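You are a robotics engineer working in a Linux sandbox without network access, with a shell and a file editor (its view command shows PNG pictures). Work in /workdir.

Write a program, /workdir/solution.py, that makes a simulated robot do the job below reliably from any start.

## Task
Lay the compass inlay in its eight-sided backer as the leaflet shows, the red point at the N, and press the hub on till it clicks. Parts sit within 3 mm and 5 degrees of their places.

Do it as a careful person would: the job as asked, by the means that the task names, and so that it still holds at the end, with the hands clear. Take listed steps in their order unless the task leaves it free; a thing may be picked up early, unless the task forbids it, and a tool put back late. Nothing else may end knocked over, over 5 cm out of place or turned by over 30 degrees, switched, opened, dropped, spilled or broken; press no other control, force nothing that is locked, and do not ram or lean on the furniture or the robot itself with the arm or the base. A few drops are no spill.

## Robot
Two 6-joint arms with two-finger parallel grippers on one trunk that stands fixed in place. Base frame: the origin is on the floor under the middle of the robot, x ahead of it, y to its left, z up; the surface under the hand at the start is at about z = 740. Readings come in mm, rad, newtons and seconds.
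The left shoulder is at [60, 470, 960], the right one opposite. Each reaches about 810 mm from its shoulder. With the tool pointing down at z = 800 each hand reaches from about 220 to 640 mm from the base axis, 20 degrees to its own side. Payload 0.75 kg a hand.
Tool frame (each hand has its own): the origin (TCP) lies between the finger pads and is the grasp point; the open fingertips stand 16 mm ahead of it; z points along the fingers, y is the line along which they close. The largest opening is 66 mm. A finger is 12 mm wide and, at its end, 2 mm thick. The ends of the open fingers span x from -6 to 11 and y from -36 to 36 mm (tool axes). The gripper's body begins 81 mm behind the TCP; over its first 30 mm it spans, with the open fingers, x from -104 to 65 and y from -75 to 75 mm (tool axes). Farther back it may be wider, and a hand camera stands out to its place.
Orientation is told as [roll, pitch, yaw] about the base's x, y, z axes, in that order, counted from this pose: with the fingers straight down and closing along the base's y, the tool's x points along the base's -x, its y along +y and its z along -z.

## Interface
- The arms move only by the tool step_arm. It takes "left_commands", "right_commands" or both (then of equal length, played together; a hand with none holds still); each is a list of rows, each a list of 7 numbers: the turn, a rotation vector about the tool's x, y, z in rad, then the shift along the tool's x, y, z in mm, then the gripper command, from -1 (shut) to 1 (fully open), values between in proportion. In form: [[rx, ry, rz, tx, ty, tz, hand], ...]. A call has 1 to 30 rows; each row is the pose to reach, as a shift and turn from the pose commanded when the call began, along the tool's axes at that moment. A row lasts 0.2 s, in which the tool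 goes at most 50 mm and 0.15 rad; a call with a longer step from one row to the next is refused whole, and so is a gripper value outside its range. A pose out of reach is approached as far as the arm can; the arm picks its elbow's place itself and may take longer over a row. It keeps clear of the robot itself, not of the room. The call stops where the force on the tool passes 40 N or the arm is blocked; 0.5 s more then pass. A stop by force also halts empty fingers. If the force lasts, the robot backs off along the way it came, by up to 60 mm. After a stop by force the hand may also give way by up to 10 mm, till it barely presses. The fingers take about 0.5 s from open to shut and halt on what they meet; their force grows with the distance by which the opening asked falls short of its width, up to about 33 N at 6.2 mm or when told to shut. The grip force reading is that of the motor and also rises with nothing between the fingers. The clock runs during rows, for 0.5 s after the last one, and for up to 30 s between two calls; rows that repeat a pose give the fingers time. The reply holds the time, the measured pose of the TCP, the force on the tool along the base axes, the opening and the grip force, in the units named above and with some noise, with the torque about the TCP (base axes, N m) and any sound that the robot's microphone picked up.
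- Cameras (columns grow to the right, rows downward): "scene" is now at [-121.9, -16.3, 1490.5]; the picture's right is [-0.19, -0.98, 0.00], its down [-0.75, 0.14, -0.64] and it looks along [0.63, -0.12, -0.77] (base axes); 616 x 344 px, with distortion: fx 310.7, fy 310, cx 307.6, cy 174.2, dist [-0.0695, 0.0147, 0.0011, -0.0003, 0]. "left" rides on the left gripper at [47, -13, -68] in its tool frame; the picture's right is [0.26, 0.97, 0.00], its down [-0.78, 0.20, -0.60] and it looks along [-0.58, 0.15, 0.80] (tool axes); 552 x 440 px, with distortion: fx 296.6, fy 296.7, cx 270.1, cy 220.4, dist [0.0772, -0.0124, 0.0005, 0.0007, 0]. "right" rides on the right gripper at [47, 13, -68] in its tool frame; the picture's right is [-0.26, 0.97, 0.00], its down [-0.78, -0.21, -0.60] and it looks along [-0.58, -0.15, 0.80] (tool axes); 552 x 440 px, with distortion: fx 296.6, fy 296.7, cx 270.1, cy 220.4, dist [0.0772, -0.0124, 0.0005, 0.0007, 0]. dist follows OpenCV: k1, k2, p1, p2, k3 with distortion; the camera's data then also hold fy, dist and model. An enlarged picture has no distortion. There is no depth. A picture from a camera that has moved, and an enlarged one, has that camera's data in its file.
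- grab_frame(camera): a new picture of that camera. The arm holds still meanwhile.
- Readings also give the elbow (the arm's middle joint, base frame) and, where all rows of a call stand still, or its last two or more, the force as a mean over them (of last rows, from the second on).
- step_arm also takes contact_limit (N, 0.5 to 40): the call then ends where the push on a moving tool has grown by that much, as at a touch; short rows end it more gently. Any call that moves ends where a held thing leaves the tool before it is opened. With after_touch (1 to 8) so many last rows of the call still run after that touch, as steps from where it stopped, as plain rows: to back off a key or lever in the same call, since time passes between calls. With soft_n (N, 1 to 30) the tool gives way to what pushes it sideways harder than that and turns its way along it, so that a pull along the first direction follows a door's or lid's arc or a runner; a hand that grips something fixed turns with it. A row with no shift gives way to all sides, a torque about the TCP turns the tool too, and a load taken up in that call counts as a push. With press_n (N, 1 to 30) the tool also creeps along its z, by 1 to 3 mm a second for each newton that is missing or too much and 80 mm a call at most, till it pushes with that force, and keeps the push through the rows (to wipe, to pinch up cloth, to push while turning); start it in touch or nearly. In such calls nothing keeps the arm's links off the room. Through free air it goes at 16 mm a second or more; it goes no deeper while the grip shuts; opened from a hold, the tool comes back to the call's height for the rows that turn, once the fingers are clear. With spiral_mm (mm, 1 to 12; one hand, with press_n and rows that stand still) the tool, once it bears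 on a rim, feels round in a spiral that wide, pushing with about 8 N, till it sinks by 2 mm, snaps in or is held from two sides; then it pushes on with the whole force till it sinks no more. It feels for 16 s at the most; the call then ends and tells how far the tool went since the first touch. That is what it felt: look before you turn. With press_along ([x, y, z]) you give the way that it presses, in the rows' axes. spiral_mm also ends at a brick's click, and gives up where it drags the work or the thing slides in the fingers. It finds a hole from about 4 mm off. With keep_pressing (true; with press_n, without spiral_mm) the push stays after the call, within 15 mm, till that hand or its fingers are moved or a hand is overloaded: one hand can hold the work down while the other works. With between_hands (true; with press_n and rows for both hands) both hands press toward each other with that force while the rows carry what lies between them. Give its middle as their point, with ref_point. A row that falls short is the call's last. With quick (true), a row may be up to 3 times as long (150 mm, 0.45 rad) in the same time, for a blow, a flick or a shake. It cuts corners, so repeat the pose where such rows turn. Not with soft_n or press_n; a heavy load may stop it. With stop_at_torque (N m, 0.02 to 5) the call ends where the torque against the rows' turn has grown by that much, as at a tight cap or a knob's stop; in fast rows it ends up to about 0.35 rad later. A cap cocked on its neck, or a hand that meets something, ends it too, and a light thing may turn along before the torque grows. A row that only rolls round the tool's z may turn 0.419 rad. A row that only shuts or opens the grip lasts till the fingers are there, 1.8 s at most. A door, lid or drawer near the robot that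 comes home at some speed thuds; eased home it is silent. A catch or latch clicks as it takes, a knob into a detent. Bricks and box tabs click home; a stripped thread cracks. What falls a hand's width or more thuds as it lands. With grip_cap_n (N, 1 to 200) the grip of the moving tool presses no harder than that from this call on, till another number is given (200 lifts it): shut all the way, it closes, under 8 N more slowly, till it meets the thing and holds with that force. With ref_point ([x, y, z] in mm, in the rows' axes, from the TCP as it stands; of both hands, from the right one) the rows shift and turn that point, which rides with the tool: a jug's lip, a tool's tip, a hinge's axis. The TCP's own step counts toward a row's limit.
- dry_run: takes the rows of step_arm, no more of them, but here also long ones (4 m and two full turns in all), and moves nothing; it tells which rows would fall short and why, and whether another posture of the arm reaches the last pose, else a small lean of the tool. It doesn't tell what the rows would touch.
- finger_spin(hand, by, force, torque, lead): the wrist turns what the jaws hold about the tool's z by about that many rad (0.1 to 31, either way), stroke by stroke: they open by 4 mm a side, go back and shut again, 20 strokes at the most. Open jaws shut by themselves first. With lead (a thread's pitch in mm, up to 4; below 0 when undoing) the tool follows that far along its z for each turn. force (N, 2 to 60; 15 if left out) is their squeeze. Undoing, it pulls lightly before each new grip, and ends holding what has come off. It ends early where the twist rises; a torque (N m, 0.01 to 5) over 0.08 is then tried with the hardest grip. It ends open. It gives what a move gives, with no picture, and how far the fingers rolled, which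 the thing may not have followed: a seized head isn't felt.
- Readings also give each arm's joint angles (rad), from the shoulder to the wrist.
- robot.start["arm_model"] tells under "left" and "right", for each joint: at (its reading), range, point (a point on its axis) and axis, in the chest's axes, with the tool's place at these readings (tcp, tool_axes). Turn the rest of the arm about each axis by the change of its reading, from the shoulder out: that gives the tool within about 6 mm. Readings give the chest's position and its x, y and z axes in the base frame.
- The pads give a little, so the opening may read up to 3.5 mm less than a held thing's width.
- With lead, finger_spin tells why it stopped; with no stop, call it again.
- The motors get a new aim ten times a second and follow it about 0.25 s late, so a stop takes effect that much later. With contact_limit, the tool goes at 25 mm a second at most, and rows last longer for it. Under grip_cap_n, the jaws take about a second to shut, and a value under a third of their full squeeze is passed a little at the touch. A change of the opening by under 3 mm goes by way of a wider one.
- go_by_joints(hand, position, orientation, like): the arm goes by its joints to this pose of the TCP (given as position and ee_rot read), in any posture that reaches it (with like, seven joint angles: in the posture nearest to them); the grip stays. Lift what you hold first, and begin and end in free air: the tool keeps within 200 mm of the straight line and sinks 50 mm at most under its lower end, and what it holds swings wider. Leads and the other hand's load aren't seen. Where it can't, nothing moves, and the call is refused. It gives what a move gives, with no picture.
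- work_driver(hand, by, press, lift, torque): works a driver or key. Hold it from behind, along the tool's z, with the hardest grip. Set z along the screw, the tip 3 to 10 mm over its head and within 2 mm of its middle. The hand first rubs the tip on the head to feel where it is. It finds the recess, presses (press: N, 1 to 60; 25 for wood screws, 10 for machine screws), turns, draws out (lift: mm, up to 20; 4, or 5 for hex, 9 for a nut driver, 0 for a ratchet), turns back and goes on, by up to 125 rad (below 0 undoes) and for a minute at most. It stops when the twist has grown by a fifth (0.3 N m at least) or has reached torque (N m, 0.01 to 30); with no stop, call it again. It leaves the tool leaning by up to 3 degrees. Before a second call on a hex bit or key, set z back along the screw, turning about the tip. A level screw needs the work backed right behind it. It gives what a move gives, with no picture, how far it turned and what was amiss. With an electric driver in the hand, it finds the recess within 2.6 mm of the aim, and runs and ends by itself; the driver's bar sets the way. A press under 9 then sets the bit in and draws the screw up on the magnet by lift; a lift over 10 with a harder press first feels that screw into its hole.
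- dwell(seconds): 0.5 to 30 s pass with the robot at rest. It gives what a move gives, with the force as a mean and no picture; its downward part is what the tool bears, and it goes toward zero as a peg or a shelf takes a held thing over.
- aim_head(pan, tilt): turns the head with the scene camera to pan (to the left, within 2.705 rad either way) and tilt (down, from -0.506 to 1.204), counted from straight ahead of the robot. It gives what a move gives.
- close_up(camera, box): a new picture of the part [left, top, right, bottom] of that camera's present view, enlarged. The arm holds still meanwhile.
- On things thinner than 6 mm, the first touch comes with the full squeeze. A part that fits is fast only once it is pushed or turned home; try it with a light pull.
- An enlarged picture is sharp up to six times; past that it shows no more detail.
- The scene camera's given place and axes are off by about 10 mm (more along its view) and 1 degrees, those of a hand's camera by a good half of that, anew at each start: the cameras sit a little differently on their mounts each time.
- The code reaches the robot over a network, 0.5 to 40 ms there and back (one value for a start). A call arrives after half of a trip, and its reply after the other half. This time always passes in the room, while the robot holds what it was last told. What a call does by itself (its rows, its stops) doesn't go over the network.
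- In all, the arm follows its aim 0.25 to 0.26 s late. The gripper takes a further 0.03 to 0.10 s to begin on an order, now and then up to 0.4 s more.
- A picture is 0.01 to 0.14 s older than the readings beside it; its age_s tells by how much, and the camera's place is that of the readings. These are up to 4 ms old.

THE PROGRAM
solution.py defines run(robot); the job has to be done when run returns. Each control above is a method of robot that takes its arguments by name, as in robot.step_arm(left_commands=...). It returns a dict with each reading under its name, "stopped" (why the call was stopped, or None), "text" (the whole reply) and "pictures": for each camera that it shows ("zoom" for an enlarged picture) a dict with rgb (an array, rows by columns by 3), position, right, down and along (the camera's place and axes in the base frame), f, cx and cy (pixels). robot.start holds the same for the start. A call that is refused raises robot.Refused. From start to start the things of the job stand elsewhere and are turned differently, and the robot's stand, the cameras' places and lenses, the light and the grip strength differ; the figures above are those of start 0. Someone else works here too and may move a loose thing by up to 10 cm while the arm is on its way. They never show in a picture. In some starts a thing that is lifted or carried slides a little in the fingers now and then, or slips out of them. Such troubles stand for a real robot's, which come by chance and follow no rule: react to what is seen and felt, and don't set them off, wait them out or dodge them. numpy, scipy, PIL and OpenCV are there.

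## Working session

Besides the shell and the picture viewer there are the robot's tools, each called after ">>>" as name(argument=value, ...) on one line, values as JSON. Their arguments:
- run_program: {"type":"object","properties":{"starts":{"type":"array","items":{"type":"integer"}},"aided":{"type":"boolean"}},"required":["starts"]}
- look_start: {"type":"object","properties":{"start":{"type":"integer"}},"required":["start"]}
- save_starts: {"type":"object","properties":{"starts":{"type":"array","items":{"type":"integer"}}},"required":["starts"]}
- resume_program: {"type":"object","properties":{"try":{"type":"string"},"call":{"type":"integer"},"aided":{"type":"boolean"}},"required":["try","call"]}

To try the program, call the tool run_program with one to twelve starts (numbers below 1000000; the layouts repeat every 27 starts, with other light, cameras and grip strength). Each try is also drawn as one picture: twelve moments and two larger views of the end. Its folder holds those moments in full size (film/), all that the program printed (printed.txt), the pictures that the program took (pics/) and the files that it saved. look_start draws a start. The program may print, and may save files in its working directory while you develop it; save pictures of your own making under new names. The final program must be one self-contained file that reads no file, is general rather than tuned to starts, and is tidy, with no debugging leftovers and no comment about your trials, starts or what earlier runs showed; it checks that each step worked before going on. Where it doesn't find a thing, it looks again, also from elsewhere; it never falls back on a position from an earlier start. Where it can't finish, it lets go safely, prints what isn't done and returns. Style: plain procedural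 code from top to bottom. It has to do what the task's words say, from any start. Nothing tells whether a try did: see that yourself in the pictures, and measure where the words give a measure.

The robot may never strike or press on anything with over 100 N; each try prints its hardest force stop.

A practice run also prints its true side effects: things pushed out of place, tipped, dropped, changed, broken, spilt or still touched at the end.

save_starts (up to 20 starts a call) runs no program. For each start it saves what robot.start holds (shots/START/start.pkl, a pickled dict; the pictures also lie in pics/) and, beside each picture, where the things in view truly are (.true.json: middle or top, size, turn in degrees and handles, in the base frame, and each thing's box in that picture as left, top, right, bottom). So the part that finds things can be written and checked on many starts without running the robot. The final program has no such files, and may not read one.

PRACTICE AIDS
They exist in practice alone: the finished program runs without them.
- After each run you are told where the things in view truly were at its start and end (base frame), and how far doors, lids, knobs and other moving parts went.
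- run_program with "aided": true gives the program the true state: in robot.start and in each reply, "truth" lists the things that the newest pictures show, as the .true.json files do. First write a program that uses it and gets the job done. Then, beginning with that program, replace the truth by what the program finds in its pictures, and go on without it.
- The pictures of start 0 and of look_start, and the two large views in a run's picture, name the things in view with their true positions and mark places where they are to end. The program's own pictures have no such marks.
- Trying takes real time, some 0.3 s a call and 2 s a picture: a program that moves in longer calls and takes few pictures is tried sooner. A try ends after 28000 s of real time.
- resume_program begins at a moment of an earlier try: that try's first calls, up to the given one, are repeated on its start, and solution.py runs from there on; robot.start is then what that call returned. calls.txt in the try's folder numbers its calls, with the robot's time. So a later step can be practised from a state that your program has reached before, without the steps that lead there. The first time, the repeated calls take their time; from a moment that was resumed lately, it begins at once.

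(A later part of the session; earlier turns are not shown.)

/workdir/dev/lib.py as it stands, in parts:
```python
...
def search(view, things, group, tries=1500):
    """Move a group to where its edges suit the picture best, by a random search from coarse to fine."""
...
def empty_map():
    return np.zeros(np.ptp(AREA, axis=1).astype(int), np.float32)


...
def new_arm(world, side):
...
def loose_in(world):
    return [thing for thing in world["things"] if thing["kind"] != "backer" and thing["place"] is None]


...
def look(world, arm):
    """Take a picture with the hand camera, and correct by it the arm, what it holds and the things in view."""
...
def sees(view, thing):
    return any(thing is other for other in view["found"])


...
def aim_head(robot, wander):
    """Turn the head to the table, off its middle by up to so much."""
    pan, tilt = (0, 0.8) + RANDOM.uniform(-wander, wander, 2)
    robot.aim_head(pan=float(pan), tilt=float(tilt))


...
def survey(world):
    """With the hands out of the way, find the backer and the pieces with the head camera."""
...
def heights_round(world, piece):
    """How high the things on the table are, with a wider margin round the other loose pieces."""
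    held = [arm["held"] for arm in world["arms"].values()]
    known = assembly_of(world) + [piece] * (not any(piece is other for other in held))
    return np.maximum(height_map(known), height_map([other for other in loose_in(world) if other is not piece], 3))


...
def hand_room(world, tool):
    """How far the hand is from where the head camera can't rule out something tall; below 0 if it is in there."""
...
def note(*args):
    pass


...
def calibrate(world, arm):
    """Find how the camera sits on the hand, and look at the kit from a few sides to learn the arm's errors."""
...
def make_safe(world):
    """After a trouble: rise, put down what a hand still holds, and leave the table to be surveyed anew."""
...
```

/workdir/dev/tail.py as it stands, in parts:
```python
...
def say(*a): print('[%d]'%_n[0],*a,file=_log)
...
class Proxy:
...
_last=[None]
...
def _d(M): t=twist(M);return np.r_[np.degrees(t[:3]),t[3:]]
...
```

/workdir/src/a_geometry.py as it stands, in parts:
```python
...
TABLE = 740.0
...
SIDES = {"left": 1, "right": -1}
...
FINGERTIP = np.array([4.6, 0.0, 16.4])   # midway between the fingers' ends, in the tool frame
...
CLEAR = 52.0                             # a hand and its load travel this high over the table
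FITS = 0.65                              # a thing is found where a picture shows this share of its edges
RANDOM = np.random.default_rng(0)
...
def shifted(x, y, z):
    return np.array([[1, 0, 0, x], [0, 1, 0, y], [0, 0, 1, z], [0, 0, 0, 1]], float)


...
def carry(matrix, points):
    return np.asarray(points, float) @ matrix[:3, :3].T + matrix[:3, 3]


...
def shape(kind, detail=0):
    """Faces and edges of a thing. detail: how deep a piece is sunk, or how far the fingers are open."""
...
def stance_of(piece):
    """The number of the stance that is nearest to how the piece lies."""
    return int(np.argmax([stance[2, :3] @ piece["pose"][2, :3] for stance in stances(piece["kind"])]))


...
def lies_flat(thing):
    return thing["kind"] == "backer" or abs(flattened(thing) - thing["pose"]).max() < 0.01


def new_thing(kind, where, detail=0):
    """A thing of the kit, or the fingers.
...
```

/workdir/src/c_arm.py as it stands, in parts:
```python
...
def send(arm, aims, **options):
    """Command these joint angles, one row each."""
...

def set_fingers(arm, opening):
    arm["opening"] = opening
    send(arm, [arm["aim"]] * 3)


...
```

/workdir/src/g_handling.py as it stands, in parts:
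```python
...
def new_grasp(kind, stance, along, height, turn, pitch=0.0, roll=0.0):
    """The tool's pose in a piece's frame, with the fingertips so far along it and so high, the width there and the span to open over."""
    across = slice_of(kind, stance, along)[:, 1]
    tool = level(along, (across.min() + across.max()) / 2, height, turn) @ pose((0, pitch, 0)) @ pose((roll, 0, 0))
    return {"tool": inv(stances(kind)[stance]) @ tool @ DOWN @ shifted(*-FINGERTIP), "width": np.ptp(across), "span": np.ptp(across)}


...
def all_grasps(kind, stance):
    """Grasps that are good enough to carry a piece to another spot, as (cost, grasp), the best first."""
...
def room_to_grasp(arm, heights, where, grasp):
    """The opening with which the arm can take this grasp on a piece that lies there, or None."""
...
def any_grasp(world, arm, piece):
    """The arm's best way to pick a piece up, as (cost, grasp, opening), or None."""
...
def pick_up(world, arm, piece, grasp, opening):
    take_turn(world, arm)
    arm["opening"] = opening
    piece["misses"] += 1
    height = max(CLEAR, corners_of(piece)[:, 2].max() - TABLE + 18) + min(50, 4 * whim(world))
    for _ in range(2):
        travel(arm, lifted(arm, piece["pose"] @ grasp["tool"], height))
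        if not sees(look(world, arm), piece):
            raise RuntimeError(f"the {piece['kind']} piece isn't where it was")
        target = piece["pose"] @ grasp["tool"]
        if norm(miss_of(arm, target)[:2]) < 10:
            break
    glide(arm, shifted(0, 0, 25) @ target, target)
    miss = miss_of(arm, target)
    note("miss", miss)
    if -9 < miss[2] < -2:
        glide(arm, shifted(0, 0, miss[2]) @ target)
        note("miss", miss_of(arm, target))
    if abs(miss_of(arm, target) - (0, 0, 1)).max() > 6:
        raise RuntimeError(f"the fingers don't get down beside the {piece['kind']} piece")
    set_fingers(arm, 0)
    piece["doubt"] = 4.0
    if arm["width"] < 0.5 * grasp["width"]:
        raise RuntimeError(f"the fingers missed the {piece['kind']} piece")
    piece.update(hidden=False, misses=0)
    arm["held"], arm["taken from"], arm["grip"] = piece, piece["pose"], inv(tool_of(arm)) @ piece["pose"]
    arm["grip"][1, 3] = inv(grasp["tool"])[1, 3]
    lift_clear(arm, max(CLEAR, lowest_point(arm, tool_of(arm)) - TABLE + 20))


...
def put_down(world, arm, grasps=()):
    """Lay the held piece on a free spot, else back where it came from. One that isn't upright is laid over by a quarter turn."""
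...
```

>>> run_program(starts=[45,54,55,56,59,61,62,63])

```text
start 45: the program ran to its end; ended at 1538 s after 605 calls; force stops 0; side effects: none; picture: runs/041_start45/film.png
truly, at the start (base frame, mm): north point middle [671.0, 214.0, 751.0], turned -111.0 degrees; long point middle [616.0, 277.0, 751.0], turned -90.0 degrees; long point middle [641.0, 365.0, 751.0], turned 123.0 degrees; long point middle [599.0, 487.0, 751.0], turned -162.0 degrees; short point middle [481.0, 209.0, 751.0], turned -72.0 degrees; short point middle [351.0, 223.0, 751.0], turned -133.0 degrees; short point middle [358.0, 315.0, 751.0], turned 87.0 degrees; short point middle [485.0, 427.0, 751.0], turned -128.0 degrees; brown border piece middle [491.0, -205.0, 751.0], turned -6.0 degrees; orange border piece middle [710.0, -295.0, 751.0], turned 179.0 degrees; brown border piece middle [346.0, -121.0, 751.0], turned 101.0 degrees; orange border piece middle [788.0, -423.0, 751.0], turned -167.0 degrees; brown border piece middle [473.0, -319.0, 751.0], turned 8.0 degrees; orange border piece middle [659.0, -204.0, 751.0], turned -7.0 degrees; brown border piece middle [640.0, -382.0, 751.0], turned -3.0 degrees; orange border piece middle [502.0, -416.0, 751.0], turned 137.0 degrees
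truly, at the end (base frame, mm): north point middle [624.0, 5.0, 763.0], turned -90.0 degrees; long point middle [557.0, 72.0, 763.0], turned 0.0 degrees; long point middle [490.0, 4.0, 763.0], turned 90.0 degrees; long point middle [558.0, -61.0, 763.0], turned -180.0 degrees; short point middle [597.0, -34.0, 763.0], turned -135.0 degrees; short point middle [518.0, 44.0, 763.0], turned 45.0 degrees; short point middle [597.0, 45.0, 763.0], turned -45.0 degrees; short point middle [518.0, -35.0, 763.0], turned 135.0 degrees; brown border piece middle [556.0, 139.0, 763.0], turned 0.0 degrees; orange border piece middle [463.0, -89.0, 763.0], turned 135.0 degrees; brown border piece middle [691.0, 7.0, 763.0], turned -90.0 degrees; orange border piece middle [654.0, -88.0, 763.0], turned -135.0 degrees; brown border piece middle [424.0, 5.0, 763.0], turned 90.0 degrees; orange border piece middle [651.0, 101.0, 763.0], turned -45.0 degrees; brown border piece middle [557.0, -129.0, 763.0], turned -180.0 degrees; orange border piece middle [462.0, 99.0, 763.0], turned 45.0 degrees
The inlay is laid and the hub has clicked on; the backer stands 7 mm from where it stood.

start 54: the program ran to its end; ended at 1660 s after 674 calls; force stops 1, the hardest at 40 N; side effects: none; picture: runs/041_start54/film.png
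truly, at the start (base frame, mm): north point middle [675.0, 211.0, 751.0], turned -83.0 degrees; long point middle [564.0, 269.0, 751.0], turned -93.0 degrees; long point middle [745.0, 279.0, 751.0], turned -95.0 degrees; long point middle [560.0, 447.0, 751.0], turned -107.0 degrees; short point middle [456.0, 223.0, 751.0], turned -113.0 degrees; short point middle [507.0, 319.0, 751.0], turned 92.0 degrees; short point middle [349.0, 299.0, 751.0], turned -4.0 degrees; short point middle [456.0, 415.0, 751.0], turned -94.0 degrees; brown border piece middle [455.0, -208.0, 751.0], turned 167.0 degrees; orange border piece middle [715.0, -280.0, 751.0], turned -2.0 degrees; brown border piece middle [493.0, -368.0, 751.0], turned -1.0 degrees; orange border piece middle [639.0, -431.0, 751.0], turned 31.0 degrees; brown border piece middle [405.0, -283.0, 751.0], turned 11.0 degrees; orange border piece middle [654.0, -201.0, 751.0], turned -8.0 degrees; brown border piece middle [657.0, -341.0, 751.0], turned 3.0 degrees; orange border piece middle [336.0, -387.0, 751.0], turned -161.0 degrees
truly, at the end (base frame, mm): north point middle [631.0, 11.0, 763.0], turned -89.0 degrees; long point middle [497.0, 9.0, 763.0], turned 91.0 degrees; long point middle [566.0, -56.0, 763.0], turned -179.0 degrees; long point middle [563.0, 77.0, 763.0], turned 1.0 degrees; short point middle [603.0, 50.0, 763.0], turned -44.0 degrees; short point middle [526.0, -30.0, 763.0], turned 136.0 degrees; short point middle [524.0, 48.0, 763.0], turned 46.0 degrees; short point middle [604.0, -28.0, 763.0], turned -134.0 degrees; brown border piece middle [698.0, 14.0, 763.0], turned -89.0 degrees; orange border piece middle [471.0, -86.0, 763.0], turned 136.0 degrees; brown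 border piece middle [430.0, 8.0, 763.0], turned 91.0 degrees; orange border piece middle [662.0, -82.0, 763.0], turned -134.0 degrees; brown border piece middle [561.0, 144.0, 763.0], turned 1.0 degrees; orange border piece middle [656.0, 107.0, 763.0], turned -44.0 degrees; brown border piece middle [566.0, -124.0, 763.0], turned -179.0 degrees; orange border piece middle [468.0, 103.0, 763.0], turned 46.0 degrees
Trouble: stopped in row 3 (left hand): the held thing left the tool
Trouble: stopped in row 9 (left hand): the held thing left the tool
Trouble: stopped in row 11 (left hand): the force on the tool passed its limit at 40 N (the readings are from after the stop)
Trouble: the fingers don't get down at the backer's rim
The inlay is laid and the hub has clicked on; the backer stands 10 mm from where it stood.

start 55: the program ran to its end; ended at 1901 s after 781 calls; force stops 0; side effects: none; picture: runs/041_start55/film.png
truly, at the start (base frame, mm): north point middle [568.0, 206.0, 751.0], turned -93.0 degrees; long point middle [644.0, 281.0, 751.0], turned -95.0 degrees; long point middle [624.0, 345.0, 751.0], turned -87.0 degrees; long point middle [653.0, 457.0, 751.0], turned -161.0 degrees; short point middle [428.0, 230.0, 751.0], turned -94.0 degrees; short point middle [505.0, 346.0, 751.0], turned -121.0 degrees; short point middle [329.0, 239.0, 751.0], turned 163.0 degrees; short point middle [519.0, 438.0, 751.0], turned -112.0 degrees; brown border piece middle [469.0, -223.0, 751.0], turned 7.0 degrees; orange border piece middle [621.0, -240.0, 751.0], turned -2.0 degrees; brown border piece middle [320.0, -125.0, 751.0], turned -52.0 degrees; orange border piece middle [375.0, -411.0, 751.0], turned 174.0 degrees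; brown border piece middle [472.0, -279.0, 751.0], turned 1.0 degrees; orange border piece middle [319.0, -262.0, 751.0], turned 176.0 degrees; brown border piece middle [659.0, -375.0, 751.0], turned -71.0 degrees; orange border piece middle [568.0, -445.0, 751.0], turned 77.0 degrees
truly, at the end (base frame, mm): north point middle [629.0, 7.0, 763.0], turned -90.0 degrees; long point middle [564.0, -59.0, 763.0], turned -180.0 degrees; long point middle [562.0, 74.0, 763.0], turned 0.0 degrees; long point middle [495.0, 7.0, 763.0], turned 90.0 degrees; short point middle [524.0, -33.0, 763.0], turned 135.0 degrees; short point middle [602.0, -31.0, 763.0], turned -135.0 degrees; short point middle [602.0, 47.0, 763.0], turned -45.0 degrees; short point middle [523.0, 46.0, 763.0], turned 45.0 degrees; brown border piece middle [562.0, -127.0, 763.0], turned -180.0 degrees; orange border piece middle [467.0, 101.0, 763.0], turned 45.0 degrees; brown border piece middle [697.0, 9.0, 763.0], turned -90.0 degrees; orange border piece middle [468.0, -87.0, 763.0], turned 135.0 degrees; brown border piece middle [429.0, 7.0, 763.0], turned 90.0 degrees; orange border piece middle [656.0, 103.0, 763.0], turned -44.0 degrees; brown border piece middle [561.0, 141.0, 763.0], turned 1.0 degrees; orange border piece middle [658.0, -87.0, 763.0], turned -135.0 degrees
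Trouble: stopped in row 7 (right hand): the held thing left the tool
Trouble: stopped in row 12 (left hand): the held thing left the tool
Trouble: the brown piece isn't where it was
Trouble: the brown piece isn't where it was
Trouble: stopped in row 1 (right hand): the held thing left the tool
Trouble: the brown piece isn't where it was
Trouble: the brown piece isn't where it was
Trouble: the brown piece isn't where it was
The inlay is laid and the hub has clicked on; the backer stands 7 mm from where it stood.

start 56: the program ran to its end; ended at 1564 s after 630 calls; force stops 1, the hardest at 40 N; side effects: none; picture: runs/041_start56/film.png
truly, at the start (base frame, mm): north point middle [625.0, 220.0, 751.0], turned -78.0 degrees; long point middle [585.0, 282.0, 751.0], turned -92.0 degrees; long point middle [724.0, 310.0, 751.0], turned -63.0 degrees; long point middle [530.0, 404.0, 751.0], turned -94.0 degrees; short point middle [506.0, 190.0, 751.0], turned -86.0 degrees; short point middle [414.0, 294.0, 751.0], turned 174.0 degrees; short point middle [486.0, 282.0, 751.0], turned -111.0 degrees; short point middle [330.0, 317.0, 751.0], turned -59.0 degrees; brown border piece middle [316.0, -49.0, 751.0], turned -86.0 degrees; orange border piece middle [669.0, -275.0, 751.0], turned 5.0 degrees; brown border piece middle [508.0, -269.0, 751.0], turned -5.0 degrees; orange border piece middle [546.0, -449.0, 751.0], turned 93.0 degrees; brown border piece middle [289.0, -219.0, 751.0], turned 112.0 degrees; orange border piece middle [614.0, -191.0, 751.0], turned 2.0 degrees; brown border piece middle [706.0, -388.0, 751.0], turned -97.0 degrees; orange border piece middle [325.0, -343.0, 751.0], turned -31.0 degrees
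truly, at the end (base frame, mm): north point middle [635.0, 11.0, 763.0], turned -91.0 degrees; long point middle [569.0, 79.0, 763.0], turned -1.0 degrees; long point middle [568.0, -54.0, 763.0], turned 179.0 degrees; long point middle [501.0, 13.0, 763.0], turned 89.0 degrees; short point middle [607.0, -27.0, 763.0], turned -136.0 degrees; short point middle [529.0, -27.0, 763.0], turned 134.0 degrees; short point middle [529.0, 52.0, 763.0], turned 44.0 degrees; short point middle [608.0, 51.0, 763.0], turned -46.0 degrees; brown border piece middle [702.0, 12.0, 763.0], turned -91.0 degrees; orange border piece middle [472.0, -80.0, 763.0], turned 134.0 degrees; brown border piece middle [435.0, 15.0, 763.0], turned 89.0 degrees; orange border piece middle [663.0, -83.0, 763.0], turned -136.0 degrees; brown border piece middle [570.0, 146.0, 763.0], turned -1.0 degrees; orange border piece middle [475.0, 108.0, 763.0], turned 44.0 degrees; brown border piece middle [566.0, -122.0, 763.0], turned 179.0 degrees; orange border piece middle [663.0, 106.0, 763.0], turned -46.0 degrees
Trouble: stopped in row 5 (left hand): the force on the tool passed its limit at 40 N (the readings are from after the stop)
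The inlay is laid and the hub has clicked on; the backer stands 14 mm from where it stood.

start 59: the program ran to its end; ended at 1215 s after 373 calls; force stops 0; side effects: rail sleeve0 tipped; baluster block tipped; rail baluster0 tipped; rail baluster1 tipped; rail baluster2 tipped; rail baluster3 tipped; picture: runs/041_start59/film.png
truly, at the start (base frame, mm): north point middle [577.0, 170.0, 751.0], turned -84.0 degrees; long point middle [668.0, 239.0, 751.0], turned -113.0 degrees; long point middle [599.0, 372.0, 751.0], turned 58.0 degrees; long point middle [750.0, 358.0, 751.0], turned 171.0 degrees; short point middle [422.0, 141.0, 751.0], turned -95.0 degrees; short point middle [414.0, 218.0, 751.0], turned -86.0 degrees; short point middle [438.0, 295.0, 751.0], turned -79.0 degrees; short point middle [400.0, 368.0, 751.0], turned 61.0 degrees; brown border piece middle [468.0, -257.0, 751.0], turned 10.0 degrees; orange border piece middle [689.0, -350.0, 751.0], turned 14.0 degrees; brown border piece middle [472.0, -395.0, 751.0], turned 1.0 degrees; orange border piece middle [647.0, -532.0, 751.0], turned -174.0 degrees; brown border piece middle [416.0, -324.0, 751.0], turned -6.0 degrees; orange border piece middle [741.0, -249.0, 751.0], turned -3.0 degrees; brown border piece middle [641.0, -445.0, 751.0], turned -26.0 degrees; orange border piece middle [499.0, -478.0, 751.0], turned -2.0 degrees
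truly, at the end (base frame, mm): north point middle [458.0, 90.0, 763.0], turned -97.0 degrees; long point middle [326.0, 106.0, 763.0], turned 83.0 degrees; long point middle [400.0, 164.0, 763.0], turned -7.0 degrees; long point middle [871.0, 398.0, 751.0], turned 106.0 degrees; short point middle [321.0, 381.0, 751.0], turned -116.0 degrees; short point middle [340.0, 498.0, 751.0], turned -139.0 degrees; short point middle [471.0, 334.0, 751.0], turned -179.0 degrees; short point middle [387.0, 339.0, 751.0], turned 94.0 degrees; brown border piece middle [468.0, -257.0, 751.0], turned 10.0 degrees; orange border piece middle [689.0, -350.0, 751.0], turned 14.0 degrees; brown border piece middle [472.0, -395.0, 751.0], turned 1.0 degrees; orange border piece middle [647.0, -532.0, 751.0], turned -174.0 degrees; brown border piece middle [416.0, -324.0, 751.0], turned -6.0 degrees; orange border piece middle [741.0, -249.0, 751.0], turned -3.0 degrees; brown border piece middle [641.0, -445.0, 751.0], turned -26.0 degrees; orange border piece middle [499.0, -478.0, 751.0], turned -2.0 degrees
Trouble: stopped in row 3 (left hand): the held thing left the tool
Trouble: no long piece is found
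Trouble: no long piece is found
Trouble: no long piece is found
Trouble: the long piece isn't where it was
Trouble: no hand can take the long piece
Trouble: the long piece isn't where it was
Trouble: the long piece isn't where it was
Trouble: the long piece isn't where it was
Trouble: stopped in row 14 (left hand): the held thing left the tool
Not done: long, short, short, short, short, brown, brown, brown, brown, orange, orange, orange, orange, hub

start 61: the program ran to its end; ended at 1487 s after 594 calls; force stops 0; side effects: none; picture: runs/041_start61/film.png
truly, at the start (base frame, mm): north point middle [640.0, 200.0, 751.0], turned -91.0 degrees; long point middle [732.0, 257.0, 751.0], turned -85.0 degrees; long point middle [705.0, 351.0, 751.0], turned -109.0 degrees; long point middle [727.0, 459.0, 751.0], turned -136.0 degrees; short point middle [428.0, 214.0, 751.0], turned -108.0 degrees; short point middle [568.0, 263.0, 751.0], turned -113.0 degrees; short point middle [517.0, 348.0, 751.0], turned -106.0 degrees; short point middle [415.0, 420.0, 751.0], turned -86.0 degrees; brown border piece middle [321.0, -1.0, 751.0], turned 111.0 degrees; orange border piece middle [509.0, -282.0, 751.0], turned -68.0 degrees; brown border piece middle [498.0, -486.0, 751.0], turned -158.0 degrees; orange border piece middle [657.0, -455.0, 751.0], turned 58.0 degrees; brown border piece middle [323.0, -224.0, 751.0], turned -114.0 degrees; orange border piece middle [705.0, -264.0, 751.0], turned -162.0 degrees; brown border piece middle [634.0, -333.0, 751.0], turned -3.0 degrees; orange border piece middle [522.0, -404.0, 751.0], turned -10.0 degrees
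truly, at the end (base frame, mm): north point middle [635.0, 16.0, 763.0], turned -88.0 degrees; long point middle [571.0, -53.0, 763.0], turned -178.0 degrees; long point middle [566.0, 81.0, 763.0], turned 2.0 degrees; long point middle [501.0, 11.0, 763.0], turned 92.0 degrees; short point middle [606.0, 55.0, 763.0], turned -43.0 degrees; short point middle [609.0, -24.0, 763.0], turned -133.0 degrees; short point middle [530.0, -27.0, 763.0], turned 137.0 degrees; short point middle [528.0, 52.0, 763.0], turned 47.0 degrees; brown border piece middle [702.0, 20.0, 763.0], turned -88.0 degrees; orange border piece middle [659.0, 112.0, 763.0], turned -43.0 degrees; brown border piece middle [572.0, -120.0, 763.0], turned -178.0 degrees; orange border piece middle [667.0, -77.0, 763.0], turned -133.0 degrees; brown border piece middle [563.0, 148.0, 763.0], turned 2.0 degrees; orange border piece middle [471.0, 105.0, 763.0], turned 47.0 degrees; brown border piece middle [435.0, 10.0, 763.0], turned 92.0 degrees; orange border piece middle [477.0, -83.0, 763.0], turned 137.0 degrees
The inlay is laid and the hub has clicked on; the backer stands 15 mm from where it stood.

start 62: the program ran to its end; ended at 1471 s after 579 calls; force stops 0; side effects: none; picture: runs/041_start62/film.png
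truly, at the start (base frame, mm): north point middle [592.0, 273.0, 751.0], turned -90.0 degrees; long point middle [637.0, 330.0, 751.0], turned -100.0 degrees; long point middle [668.0, 433.0, 751.0], turned -80.0 degrees; long point middle [591.0, 542.0, 751.0], turned -97.0 degrees; short point middle [442.0, 263.0, 751.0], turned -85.0 degrees; short point middle [346.0, 280.0, 751.0], turned 114.0 degrees; short point middle [493.0, 377.0, 751.0], turned -175.0 degrees; short point middle [338.0, 476.0, 751.0], turned 176.0 degrees; brown border piece middle [323.0, -186.0, 751.0], turned -83.0 degrees; orange border piece middle [657.0, -220.0, 751.0], turned 4.0 degrees; brown border piece middle [473.0, -304.0, 751.0], turned 2.0 degrees; orange border piece middle [725.0, -375.0, 751.0], turned 21.0 degrees; brown border piece middle [426.0, -203.0, 751.0], turned 125.0 degrees; orange border piece middle [654.0, -156.0, 751.0], turned 2.0 degrees; brown border piece middle [642.0, -298.0, 751.0], turned 6.0 degrees; orange border piece middle [526.0, -405.0, 751.0], turned 44.0 degrees
truly, at the end (base frame, mm): north point middle [621.0, 55.0, 763.0], turned -90.0 degrees; long point middle [487.0, 54.0, 763.0], turned 90.0 degrees; long point middle [556.0, -12.0, 763.0], turned -180.0 degrees; long point middle [554.0, 122.0, 763.0], turned 0.0 degrees; short point middle [516.0, 15.0, 763.0], turned 135.0 degrees; short point middle [515.0, 94.0, 763.0], turned 45.0 degrees; short point middle [594.0, 16.0, 763.0], turned -135.0 degrees; short point middle [594.0, 94.0, 763.0], turned -45.0 degrees; brown border piece middle [689.0, 57.0, 763.0], turned -90.0 degrees; orange border piece middle [460.0, 149.0, 763.0], turned 45.0 degrees; brown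 border piece middle [421.0, 55.0, 763.0], turned 90.0 degrees; orange border piece middle [651.0, -39.0, 763.0], turned -135.0 degrees; brown border piece middle [553.0, 189.0, 763.0], turned 0.0 degrees; orange border piece middle [648.0, 150.0, 763.0], turned -45.0 degrees; brown border piece middle [554.0, -79.0, 763.0], turned -180.0 degrees; orange border piece middle [460.0, -40.0, 763.0], turned 135.0 degrees
The inlay is laid and the hub has clicked on; the backer stands 9 mm from where it stood.

start 63: the program ran to its end; ended at 1541 s after 647 calls; force stops 0; side effects: none; picture: runs/041_start63/film.png
truly, at the start (base frame, mm): north point middle [613.0, 211.0, 751.0], turned -75.0 degrees; long point middle [737.0, 249.0, 751.0], turned -96.0 degrees; long point middle [740.0, 355.0, 751.0], turned -110.0 degrees; long point middle [488.0, 478.0, 751.0], turned 66.0 degrees; short point middle [474.0, 214.0, 751.0], turned 112.0 degrees; short point middle [501.0, 287.0, 751.0], turned -85.0 degrees; short point middle [566.0, 386.0, 751.0], turned -77.0 degrees; short point middle [464.0, 352.0, 751.0], turned 45.0 degrees; brown border piece middle [306.0, 94.0, 751.0], turned 77.0 degrees; orange border piece middle [632.0, -272.0, 751.0], turned -6.0 degrees; brown border piece middle [514.0, -276.0, 751.0], turned 77.0 degrees; orange border piece middle [727.0, -402.0, 751.0], turned -4.0 degrees; brown border piece middle [387.0, -343.0, 751.0], turned -6.0 degrees; orange border piece middle [638.0, -206.0, 751.0], turned -9.0 degrees; brown border piece middle [636.0, -337.0, 751.0], turned -7.0 degrees; orange border piece middle [497.0, -432.0, 751.0], turned -4.0 degrees
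truly, at the end (base frame, mm): north point middle [626.0, 7.0, 763.0], turned -89.0 degrees; long point middle [562.0, -60.0, 763.0], turned -179.0 degrees; long point middle [493.0, 5.0, 763.0], turned 91.0 degrees; long point middle [559.0, 74.0, 763.0], turned 1.0 degrees; short point middle [521.0, -34.0, 763.0], turned 136.0 degrees; short point middle [600.0, -32.0, 763.0], turned -134.0 degrees; short point middle [520.0, 45.0, 763.0], turned 46.0 degrees; short point middle [599.0, 47.0, 763.0], turned -44.0 degrees; brown border piece middle [694.0, 10.0, 763.0], turned -89.0 degrees; orange border piece middle [464.0, 100.0, 763.0], turned 46.0 degrees; brown border piece middle [557.0, 140.0, 763.0], turned 1.0 degrees; orange border piece middle [657.0, -86.0, 763.0], turned -134.0 degrees; brown border piece middle [426.0, 5.0, 763.0], turned 91.0 degrees; orange border piece middle [652.0, 103.0, 763.0], turned -44.0 degrees; brown border piece middle [561.0, -127.0, 763.0], turned -179.0 degrees; orange border piece middle [467.0, -89.0, 763.0], turned 136.0 degrees
Trouble: the north piece isn't where it was
Trouble: stopped in row 7 (left hand): the held thing left the tool
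The inlay is laid and the hub has clicked on; the backer stands 7 mm from where it stood.
```

```bash
cd /workdir; sed -n '/checkpoint 3/,$p' runs/041_start59/log.txt | grep -v "held \[" | cut -c1-230 | head -70
```

```text
[184] == checkpoint 3 443s
[184] pick l long [743 361   0 -99] lean [35.  14.7] at [-8.   0.  15.4] open 66.0
[187]   look l found 1  off [-0.1 -0.3 -0. ] [ 0.1  0.2 -0.1]
[188]   miss [-0.5  1.4 -1.5]
[189] REPLY step_arm stopped in row 3 (left hand): the held thing left the tool; the commanded pose is now the measured one []
[189] !! TROUBLE RuntimeError('stopped in row 3 (left hand): the held thing left the tool; the commanded pose is now the measured one')
[204] survey 17 backer [380 176   0  -3] missing ['long'] strays [] 508s
[204]   route 4.0 20.0 [323.8  57.9  59.3   0. ]
[207]   look l found 0  off [-0.  0. -0.] [ 0. -0. -0.]
[207] seek ['long']
[207] !! TROUBLE RuntimeError('no long piece is found')
[220] survey 17 backer [380 176   0  -3] missing ['long'] strays [] 570s
[220]   route 4.0 20.0 [203.1  57.3  63.    0. ]
[223]   look l found 0  off [-0.  0.  0.] [-0. -0. -0.]
[225]   look l found 0  off [-0.  0. -0.] [ 0. -0. -0.]
[227]   look l found 1  off [-0.1 -0.2  0. ] [-0.1 -0.   0.1]
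[227] seek ['long']
[227] !! TROUBLE RuntimeError('no long piece is found')
[239] survey 17 backer [380 176   0  -3] missing ['long'] strays [] 673s
[239]   route 4.0 20.0 [165.9  72.1  68.2   0. ]
[242]   look l found 0  off [-0.  0.  0.] [-0. -0.  0.]
[244]   look l found 2  off [ 0.  -0.   0.1] [ 0.2 -0.2 -0. ]
[246]   look l found 1  off [ 0.  -0.2 -0.1] [-0.3  0.1  0.1]
[246] seek ['long']
[246] !! TROUBLE RuntimeError('no long piece is found')
[259] survey 17 backer [380 176   0  -3] missing ['long'] strays [] 747s
[259]   route 4.0 20.0 [114.3  58.9  71.    0. ]
[262]   look l found 0  off [-0.  0.  0.] [-0.  0.  0.]
[264]   look l found 2  off [-0.  -0.   0.1] [ 0.2 -0.1 -0.1]
[266]   look l found 2  off [-0. -0. -0.] [-0.1 -0.2  0.3]
[266]   route 1.0 9.45 [0.]
[268]   look l found 2  off [-0. -0.  0.] [ 0.1  0.1 -0.1]
[268] seek []
[268] pick l long [509 615  12 -88] lean [ 14.  -11.6] at [-7.6  1.5 10.8] open 48.0
[268]   route 9.0 -23.68 [ 62.1 142.  141.2 140.2 126.5 166.5 163.1  55.   59.6]
[271]   look l found 0 stale off [ 0.3 -0.3  0.1] [ 1.3  1.8 -0. ]
[271] !! TROUBLE RuntimeError("the long piece isn't where it was")
[272]   route 9.0 -23.82 [ 67.2 139.6 139.9 124.8 142.9 161.6 173.7  57.5  55.7]
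[284] survey 17 backer [380 176   0  -3] missing ['long'] strays [] 867s
[286]   look l found 1  off [-0.  0. -0.] [ 0.1 -0.1 -0.1]
[286]   route 9.0 20.0 [331.8 354.5 427.6 232.9 362.7 542.5 666.3 163.4 168.4]
[289]   look l found 2  off [-0.  0. -0.] [-0.2 -0.2  0.3]
[289] seek []
[289] !! TROUBLE RuntimeError('no hand can take the long piece')
[301] survey 18 backer [380 176   0  -3] missing [] strays [('long', 2, array([572, 598,   0,  40]), 0)] 941s
[301] pick l long [ 559  601   12 -126] lean [-14.  -17.4] at [-7.4  2.7 10.8] open 44.0
[301]   route 1.0 -24.01 [0.]
[303]   look l found 0 stale off [-0. -0. -0.] [ 0.1 -0.2  0. ]
[303] !! TROUBLE RuntimeError("the long piece isn't where it was")
[304]   route 9.0 -24.0 [32.7 49.9 58.9 23.1 21.8 80.6 89.3 39.2 34. ]
[316] survey 17 backer [380 176   0  -3] missing ['long'] strays [('short', 2, array([500, 408,   7,  98]), 39)] 1035s
[316]   route 8.0 20.0 [  18.9 1280.1 1212.2 1348.  1441.   695.4 1024.8    0. ]
[319]   look l found 0  off [-0. -0. -0.] [ 0.  0. -0.]
[319] seek []
[319] pick l long [431 484  23 174] lean [-29.7 -10.8] at [28.   0.  16.6] open 35.0
[319]   route 9.0 -15.5 [232.1 285.1 229.6 366.1 254.4 329.7 224.9 202.9 138.7]
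[322]   look l found 3 stale off [-0. -0. -0.] [ 0.2  0.2 -0.2]
[322] !! TROUBLE RuntimeError("the long piece isn't where it was")
[323]   route 9.0 -16.81 [ 94.  194.7 183.8   2.4  81.7 208.3 258.8 132.2 171.9]
[335] survey 17 backer [380 176   0  -3] missing ['long'] strays [('short', 2, array([503, 404,  -1,  83]), 38)] 1121s
[335]   route 9.0 19.26 [ 399.9 1858.7 1435.7 1461.4 1068.8 1271.5 1296.2   68.8    4.9]
[338]   look l found 4 stale off [-0.1  0.   0.1] [-0.   0.2 -0.2]
[338] seek []
[338] pick l long [452 458  56   0] lean [0. 0.] at [ 3. -0. 12.] open 46.0
[338]   route 3.0 -35.29 [19.1 13.6  0. ]
[341]   look l found 3 stale off [-0.1  0.  -0. ] [0.  0.5 0.3]
[341] !! TROUBLE RuntimeError("the long piece isn't where it was")
[342]   route 1.0 -33.75 [0.]
[353] survey 16 backer [380 176   0  -3] missing ['long', 'short'] strays [] 1218s
[353]   route 8.0 20.0 [ 144.5 1490.2 1325.5 1349.3 1171.1 1066.   978.1    0. ]
```

View /workdir/runs/041_start59/film.png

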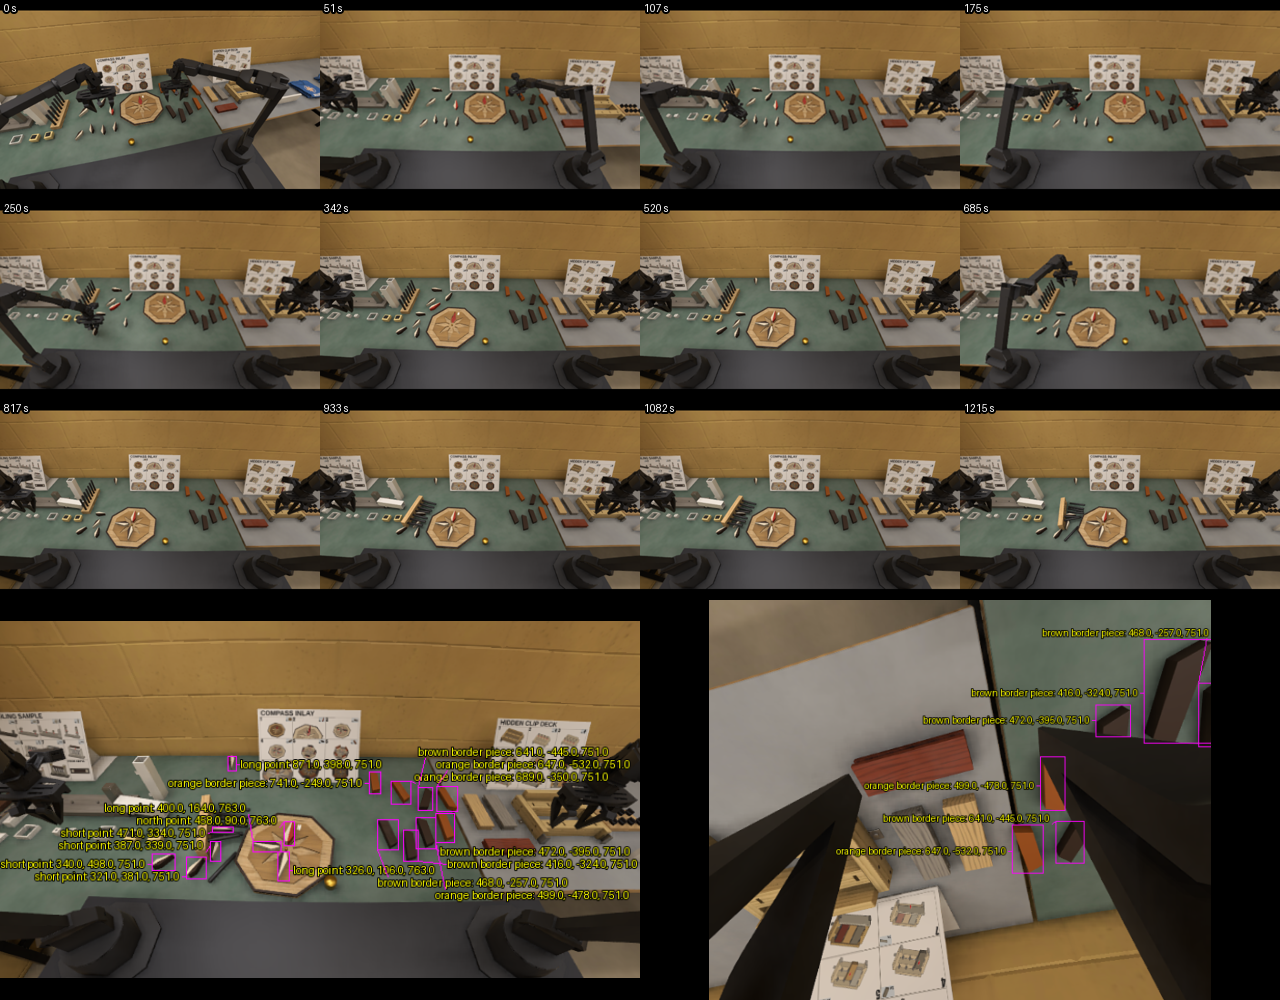

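```bash
cd /workdir; grep -h -A5 "pick l long \[7[3-6]" runs/0[34]*_start{5,32}/log.txt 2>/dev/null| grep "pick\|w \|TROUBLE" | cut -c1-160 | head; grep -n "left the tool" -B3 runs/0{3[2-9],4}*_start*/log.txt | grep -A1 "miss" | grep "REPLY" | cut -c1-100;  python3 -c "
import cv2,numpy as np
d='runs/041_start59/dbg/'
ims=[cv2.imread(d+x+'.jpg') for x in ('0187','0268','0271','0301_s')];ims=[cv2.resize(b,(int(b.shape[1]*400/b.shape[0]),400)) for b in ims]
cv2.imwrite('pics/a.png',np.hstack(ims[:4]))"
```

```text
[173] pick l long [731 372   0 -98] lean [35.  14.7] at [-8.   0.  15.4] open 66.0
[179]   w 18.3 of 29.1
[180]   look l found 0  off [ 0. -0. -0.] [ 0.  0. -0.] held True w 18.3 chg [  3.9  24.9 -42.6 -12.5   7.8  -9.7]
runs/037_start32/log.txt:325:[511] REPLY step_arm stopped in row 7 (right hand): the held thing left
runs/038_start27/log.txt:264:[419] REPLY step_arm stopped in row 7 (right hand): the held thing left
runs/038_start57/log.txt:199:[318] REPLY step_arm stopped in row 7 (left hand): the held thing left 
runs/038_start67/log.txt:339:[518] REPLY step_arm stopped in row 7 (right hand): the held thing left
runs/040_start42/log.txt:336:[542] REPLY step_arm stopped in row 7 (right hand): the held thing left
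runs/040_start46/log.txt:75:[148] REPLY step_arm stopped in row 7 (left hand): the held thing left t
runs/041_start55/log.txt:159:[268] REPLY step_arm stopped in row 7 (right hand): the held thing left
runs/041_start59/log.txt:117:[189] REPLY step_arm stopped in row 3 (left hand): the held thing left 
runs/041_start63/log.txt:231:[385] REPLY step_arm stopped in row 7 (left hand): the held thing left 
```

View /workdir/pics/a.png

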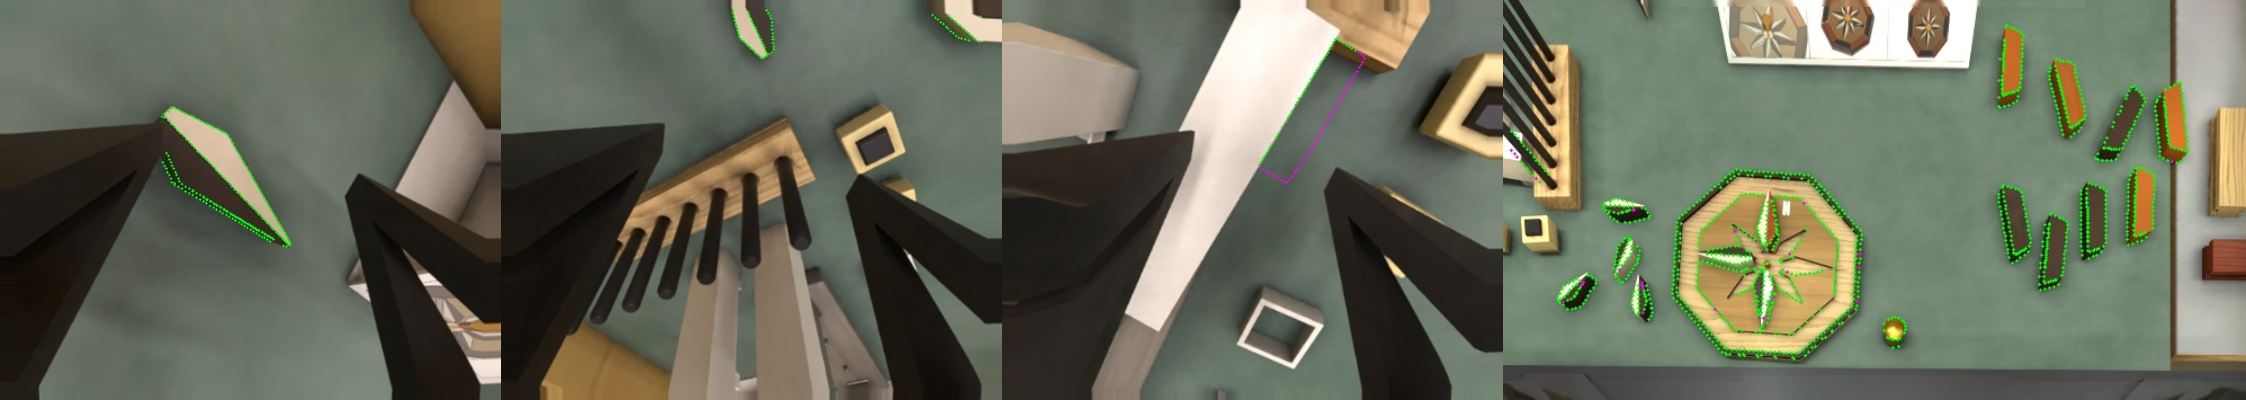

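```bash
cd /workdir; cat > dev/t_picks.py <<'E'
import glob,re,sys,numpy as np
np.set_printoptions(suppress=True,precision=0,linewidth=200)
num=lambda t:np.array([float(x) for x in re.findall(r'-?\d+\.?\d*(?:e-?\d+)?',t)])
n=0
for f in sorted(glob.glob(f'runs/{sys.argv[1]}_start*/log.txt')):
    L=open(f).read().split('\n')
    for i,l in enumerate(L):
        m=re.match(r'\[(\d+)\] pick (.) (\w+) \[(.*?)\] lean \[(.*?)\] at \[(.*?)\] open (.*)',l)
        if not m: continue
        nxt=[x for x in L[i+1:i+14]];j=next((k for k,x in enumerate(nxt) if 'chg' in x or 'TROUBLE' in x),None)
        if j is None or 'chg' not in nxt[j]: continue
        c=num(nxt[j].split('chg')[1]);w=next((x for x in nxt if re.search(r'\]\s+w ',x)),'');n+=1
        if abs(c[:3]).max()>9 and m[3]!='hub': print(f[5:17],m[2],m[3],num(m[4]),'lean',num(m[5]),'at',num(m[6]),m[7],w.split(']')[1],c)
print(n)
E
python3 dev/t_picks.py '0[34]*'
```

```text
032_start10/ l long [ 644.  534.    0. -160.] lean [  7. -18.] at [-8.  0. 11.] 46.0    w 27.6 of 29.1 [-16.   1.   6.  -3.  -2.  -1.]
032_start13/ l long [691. 214.   0.  15.] lean [-35.  -0.] at [-8.  0.  7.] 51.0    w 30.5 of 29.1 [ -0.  17.  -1.  -4.   0. -11.]
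032_start14/ l long [626. 498.   0. -33.] lean [28.  5.] at [-8.  0.  8.] 63.0    w 24.5 of 29.1 [  2.  -1. -36.  -7.  -0.  -1.]
032_start17/ r brown [ 688. -357.    0. -165.] lean [ 28. -11.] at [ 0.  0. 11.] 59.0    w 32.2 of 31.8 [-0.  5. 22. -0. -0.  1.]
037_start32/ l long [731. 372.   0. -98.] lean [35. 15.] at [-8.  0. 15.] 66.0    w 18.3 of 29.1 [  4.  25. -43. -12.   8. -10.]
037_start33/ l long [612. 514.   0.   1.] lean [ 0. 18.] at [-8.  0. 10.] 46.0    w 29.2 of 29.1 [14.  4.  6. -2.  3.  5.]
037_start34/ l long [739. 444.   0. -47.] lean [-14.  17.] at [ 3.  0. 11.] 41.0    w 23.8 of 23.9 [12.  3. 10. -2.  1.  2.]
037_start44/ r brown [ 714. -326.    0. -165.] lean [-28.  11.] at [ 0.  0. 11.] 59.0    w 33.1 of 31.8 [-0.  3. 19.  1.  0.  0.]
038_start27/ l long [579. 331.   0. -45.] lean [ 0. -0.] at [-8.  0. 12.] 51.0    w 28.5 of 29.1 [ -2.  14.   6.  -8.   0. -10.]
038_start35/ l long [597. 553.   0.  -7.] lean [ 0. 18.] at [-8.  0. 10.] 46.0    w 28.1 of 29.1 [13. -0. -5. -1.  2. -1.]
038_start39/ l long [741. 515.   0. -47.] lean [-28.  11.] at [-8.  0. 12.] 66.0    w 32.2 of 29.1 [-0. -0. 34.  8. 10.  0.]
038_start67/ l long [ 648.  403.    0. -173.] lean [ 14. -17.] at [-8.  0. 12.] 46.0    w 27.3 of 29.1 [-14.   0.   9.  -2.  -1.   0.]
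040_start41/ l long [633. 486.   0. -34.] lean [28.  5.] at [-8.  0.  8.] 63.0    w 25.6 of 29.1 [  1.  -1. -31.  -6.  -0.  -0.]
040_start43/ l long [741. 415.   0.  85.] lean [ 0. 24.] at [ 3.  0. 12.] 41.0    w 25.8 of 23.9 [-10.   2.   3.  -2.  -1.  -1.]
040_start60/ l long [538. 536.   0.   6.] lean [ -0. -18.] at [-8.  0. 10.] 46.0    w 30.9 of 29.1 [10.  0. -4.  0. -0. -2.]
041_start61/ l long [748. 471.   0. -45.] lean [-14.  17.] at [ 3.  0. 11.] 41.0    w 23.7 of 23.9 [12.  3.  9. -2.  1.  2.]
1340
```

```bash
cd /workdir; python3 - <<'E'
import sys;sys.path.insert(0,'dev');from sub import *
sub('c_arm.py',('''def set_fingers(arm, opening):
    arm["opening"] = opening
    send(arm, [arm["aim"]] * 3)
''','''def set_fingers(arm, opening, force=FIRM):
    arm["opening"] = opening
    send(arm, [arm["aim"]] * (3 if force == FIRM else 8), grip_cap_n=force)
'''))
sub('a_geometry.py',('''FITS = 0.65 ''','''FIRM, GENTLE = 200, 8                    # caps on the grip, in N: squeezed hard by a slanting grasp, a piece may shoot off
FITS = 0.65 '''))
sub('g_handling.py',('''"width": np.ptp(across), "span": np.ptp(across)}''','''"width": np.ptp(across), "span": np.ptp(across),
            "force": FIRM}'''),('''    set_fingers(arm, 0)
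    piece["doubt"] = 4.0''','''    set_fingers(arm, 0, grasp["force"])
    piece["doubt"] = 4.0'''))
E
cat > dev/main_skew.py <<'E'
def run(robot):
    robot=Proxy(robot)
    world = {"robot": robot, "things": [new_thing("backer", shifted(0, 0, TABLE))], "way": empty_map() > 0, "last seen": {},
             "head": None, "room": None, "stale": True, "troubles": 0, "lost": 0, "pushes": 0}
    world["arms"] = {side: new_arm(world, side) for side in SIDES}
    aim_head(robot,0);survey(world);arm=world['arms']['left'];calibrate(world,arm);rng=np.random.default_rng(3);safe=True
    for trial in range(48):
        try:
            if not safe: make_safe(world);safe=True
            if world['stale']: survey(world)
            force=(8,5,200)[trial%3] if trial>=24 else (8,5)[trial%2]
            P=[p for p in loose_in(world) if p['kind']=='long' and stance_of(p)==0 and lies_flat(p)]
            if trial: P.sort(key=lambda p:rng.random())
            else: P.sort(key=lambda p:-p['pose'][0,3])
            found=None
            for p in P:
                H=heights_round(world,p)
                if trial==0: found=(p,*any_grasp(world,arm,p)[1:]);break
                G=[g for c,g in all_grasps('long',0) if g['span']>1.7*g['width'] and abs(carry(g['tool'],FINGERTIP)[0]+8)<1 and 0.72<-g['tool'][2,2]<0.85 and 0.12<abs(g['tool'][2,1])<0.3]
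                for k in rng.permutation(len(G)):
                    o=room_to_grasp(arm,H,p['pose'],G[k])
                    if o and hand_room(world,p['pose']@G[k]['tool'])>20: found=(p,G[k],o);break
                if found: break
            if not found: say('none');continue
            p,g,o=found;say('TRIAL',trial,'force',force,'span',round(g['span']))
            pick_up(world,arm,p,dict(g,force=force),o);say('gripF',_last[0]['left_grip_force'])
            look(world,arm);put_down(world,arm)
            q=p['pose'].copy();v=look(world,arm);say('RESULT',sees(v,p),_d(inv(q)@p['pose']))
        except (RuntimeError,ValueError,robot.Refused) as e:
            note('TROUBLE '+repr(e));safe=False
E
sh dev/mk.sh main_skew
```

```text
(no output)
```

>>> run_program(starts=[5,32])

```text
start 5: the program ran to its end; ended at 1462 s after 672 calls; force stops 0; side effects: rose point6 is still touched; picture: runs/042_start5/film.png
truly, at the start (base frame, mm): north point middle [577.0, 169.0, 751.0], turned -84.0 degrees; long point middle [668.0, 238.0, 751.0], turned -113.0 degrees; long point middle [599.0, 371.0, 751.0], turned 58.0 degrees; long point middle [750.0, 358.0, 751.0], turned 171.0 degrees; short point middle [422.0, 141.0, 751.0], turned -95.0 degrees; short point middle [414.0, 218.0, 751.0], turned -86.0 degrees; short point middle [438.0, 295.0, 751.0], turned -79.0 degrees; short point middle [400.0, 368.0, 751.0], turned 61.0 degrees; brown border piece middle [468.0, -257.0, 751.0], turned 10.0 degrees; orange border piece middle [689.0, -351.0, 751.0], turned 14.0 degrees; brown border piece middle [472.0, -395.0, 751.0], turned 1.0 degrees; orange border piece middle [647.0, -532.0, 751.0], turned -174.0 degrees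; brown border piece middle [416.0, -324.0, 751.0], turned -6.0 degrees; orange border piece middle [741.0, -250.0, 751.0], turned -3.0 degrees; brown border piece middle [640.0, -445.0, 751.0], turned -26.0 degrees; orange border piece middle [499.0, -478.0, 751.0], turned -2.0 degrees
truly, at the end (base frame, mm): north point middle [577.0, 169.0, 751.0], turned -84.0 degrees; long point middle [505.0, 401.0, 751.0], turned -20.0 degrees; long point middle [561.0, 254.0, 751.0], turned 168.0 degrees; short point middle [422.0, 141.0, 751.0], turned -95.0 degrees; short point middle [414.0, 218.0, 751.0], turned -86.0 degrees; short point middle [438.0, 295.0, 751.0], turned -79.0 degrees; short point middle [400.0, 368.0, 751.0], turned 61.0 degrees; brown border piece middle [468.0, -257.0, 751.0], turned 10.0 degrees; orange border piece middle [689.0, -351.0, 751.0], turned 14.0 degrees; brown border piece middle [472.0, -395.0, 751.0], turned 1.0 degrees; orange border piece middle [647.0, -532.0, 751.0], turned -174.0 degrees; brown border piece middle [416.0, -324.0, 751.0], turned -6.0 degrees; orange border piece middle [741.0, -250.0, 751.0], turned -3.0 degrees; brown border piece middle [640.0, -445.0, 751.0], turned -26.0 degrees; orange border piece middle [499.0, -478.0, 751.0], turned -2.0 degrees; gold hub middle [285.0, 44.0, 757.0], turned -25.0 degrees

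start 32: the program ran to its end; ended at 1424 s after 651 calls; force stops 0; side effects: none; picture: runs/042_start32/film.png
truly, at the start (base frame, mm): north point middle [577.0, 169.0, 751.0], turned -84.0 degrees; long point middle [668.0, 238.0, 751.0], turned -113.0 degrees; long point middle [599.0, 371.0, 751.0], turned 58.0 degrees; long point middle [750.0, 358.0, 751.0], turned 171.0 degrees; short point middle [422.0, 141.0, 751.0], turned -95.0 degrees; short point middle [414.0, 218.0, 751.0], turned -86.0 degrees; short point middle [438.0, 295.0, 751.0], turned -79.0 degrees; short point middle [400.0, 368.0, 751.0], turned 61.0 degrees; brown border piece middle [468.0, -257.0, 751.0], turned 10.0 degrees; orange border piece middle [689.0, -351.0, 751.0], turned 14.0 degrees; brown border piece middle [472.0, -395.0, 751.0], turned 1.0 degrees; orange border piece middle [647.0, -532.0, 751.0], turned -174.0 degrees; brown border piece middle [416.0, -324.0, 751.0], turned -6.0 degrees; orange border piece middle [741.0, -250.0, 751.0], turned -3.0 degrees; brown border piece middle [640.0, -445.0, 751.0], turned -26.0 degrees; orange border piece middle [499.0, -478.0, 751.0], turned -2.0 degrees
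truly, at the end (base frame, mm): north point middle [577.0, 169.0, 751.0], turned -84.0 degrees; long point middle [516.0, 239.0, 751.0], turned 134.0 degrees; long point middle [585.0, 351.0, 751.0], turned 149.0 degrees; long point middle [533.0, 416.0, 751.0], turned -68.0 degrees; short point middle [422.0, 141.0, 751.0], turned -95.0 degrees; short point middle [414.0, 218.0, 751.0], turned -86.0 degrees; short point middle [438.0, 295.0, 751.0], turned -79.0 degrees; short point middle [400.0, 368.0, 751.0], turned 61.0 degrees; brown border piece middle [468.0, -257.0, 751.0], turned 10.0 degrees; orange border piece middle [689.0, -351.0, 751.0], turned 14.0 degrees; brown border piece middle [472.0, -395.0, 751.0], turned 1.0 degrees; orange border piece middle [647.0, -532.0, 751.0], turned -174.0 degrees; brown border piece middle [416.0, -324.0, 751.0], turned -6.0 degrees; orange border piece middle [741.0, -250.0, 751.0], turned -3.0 degrees; brown border piece middle [640.0, -445.0, 751.0], turned -26.0 degrees; orange border piece middle [499.0, -478.0, 751.0], turned -2.0 degrees
```

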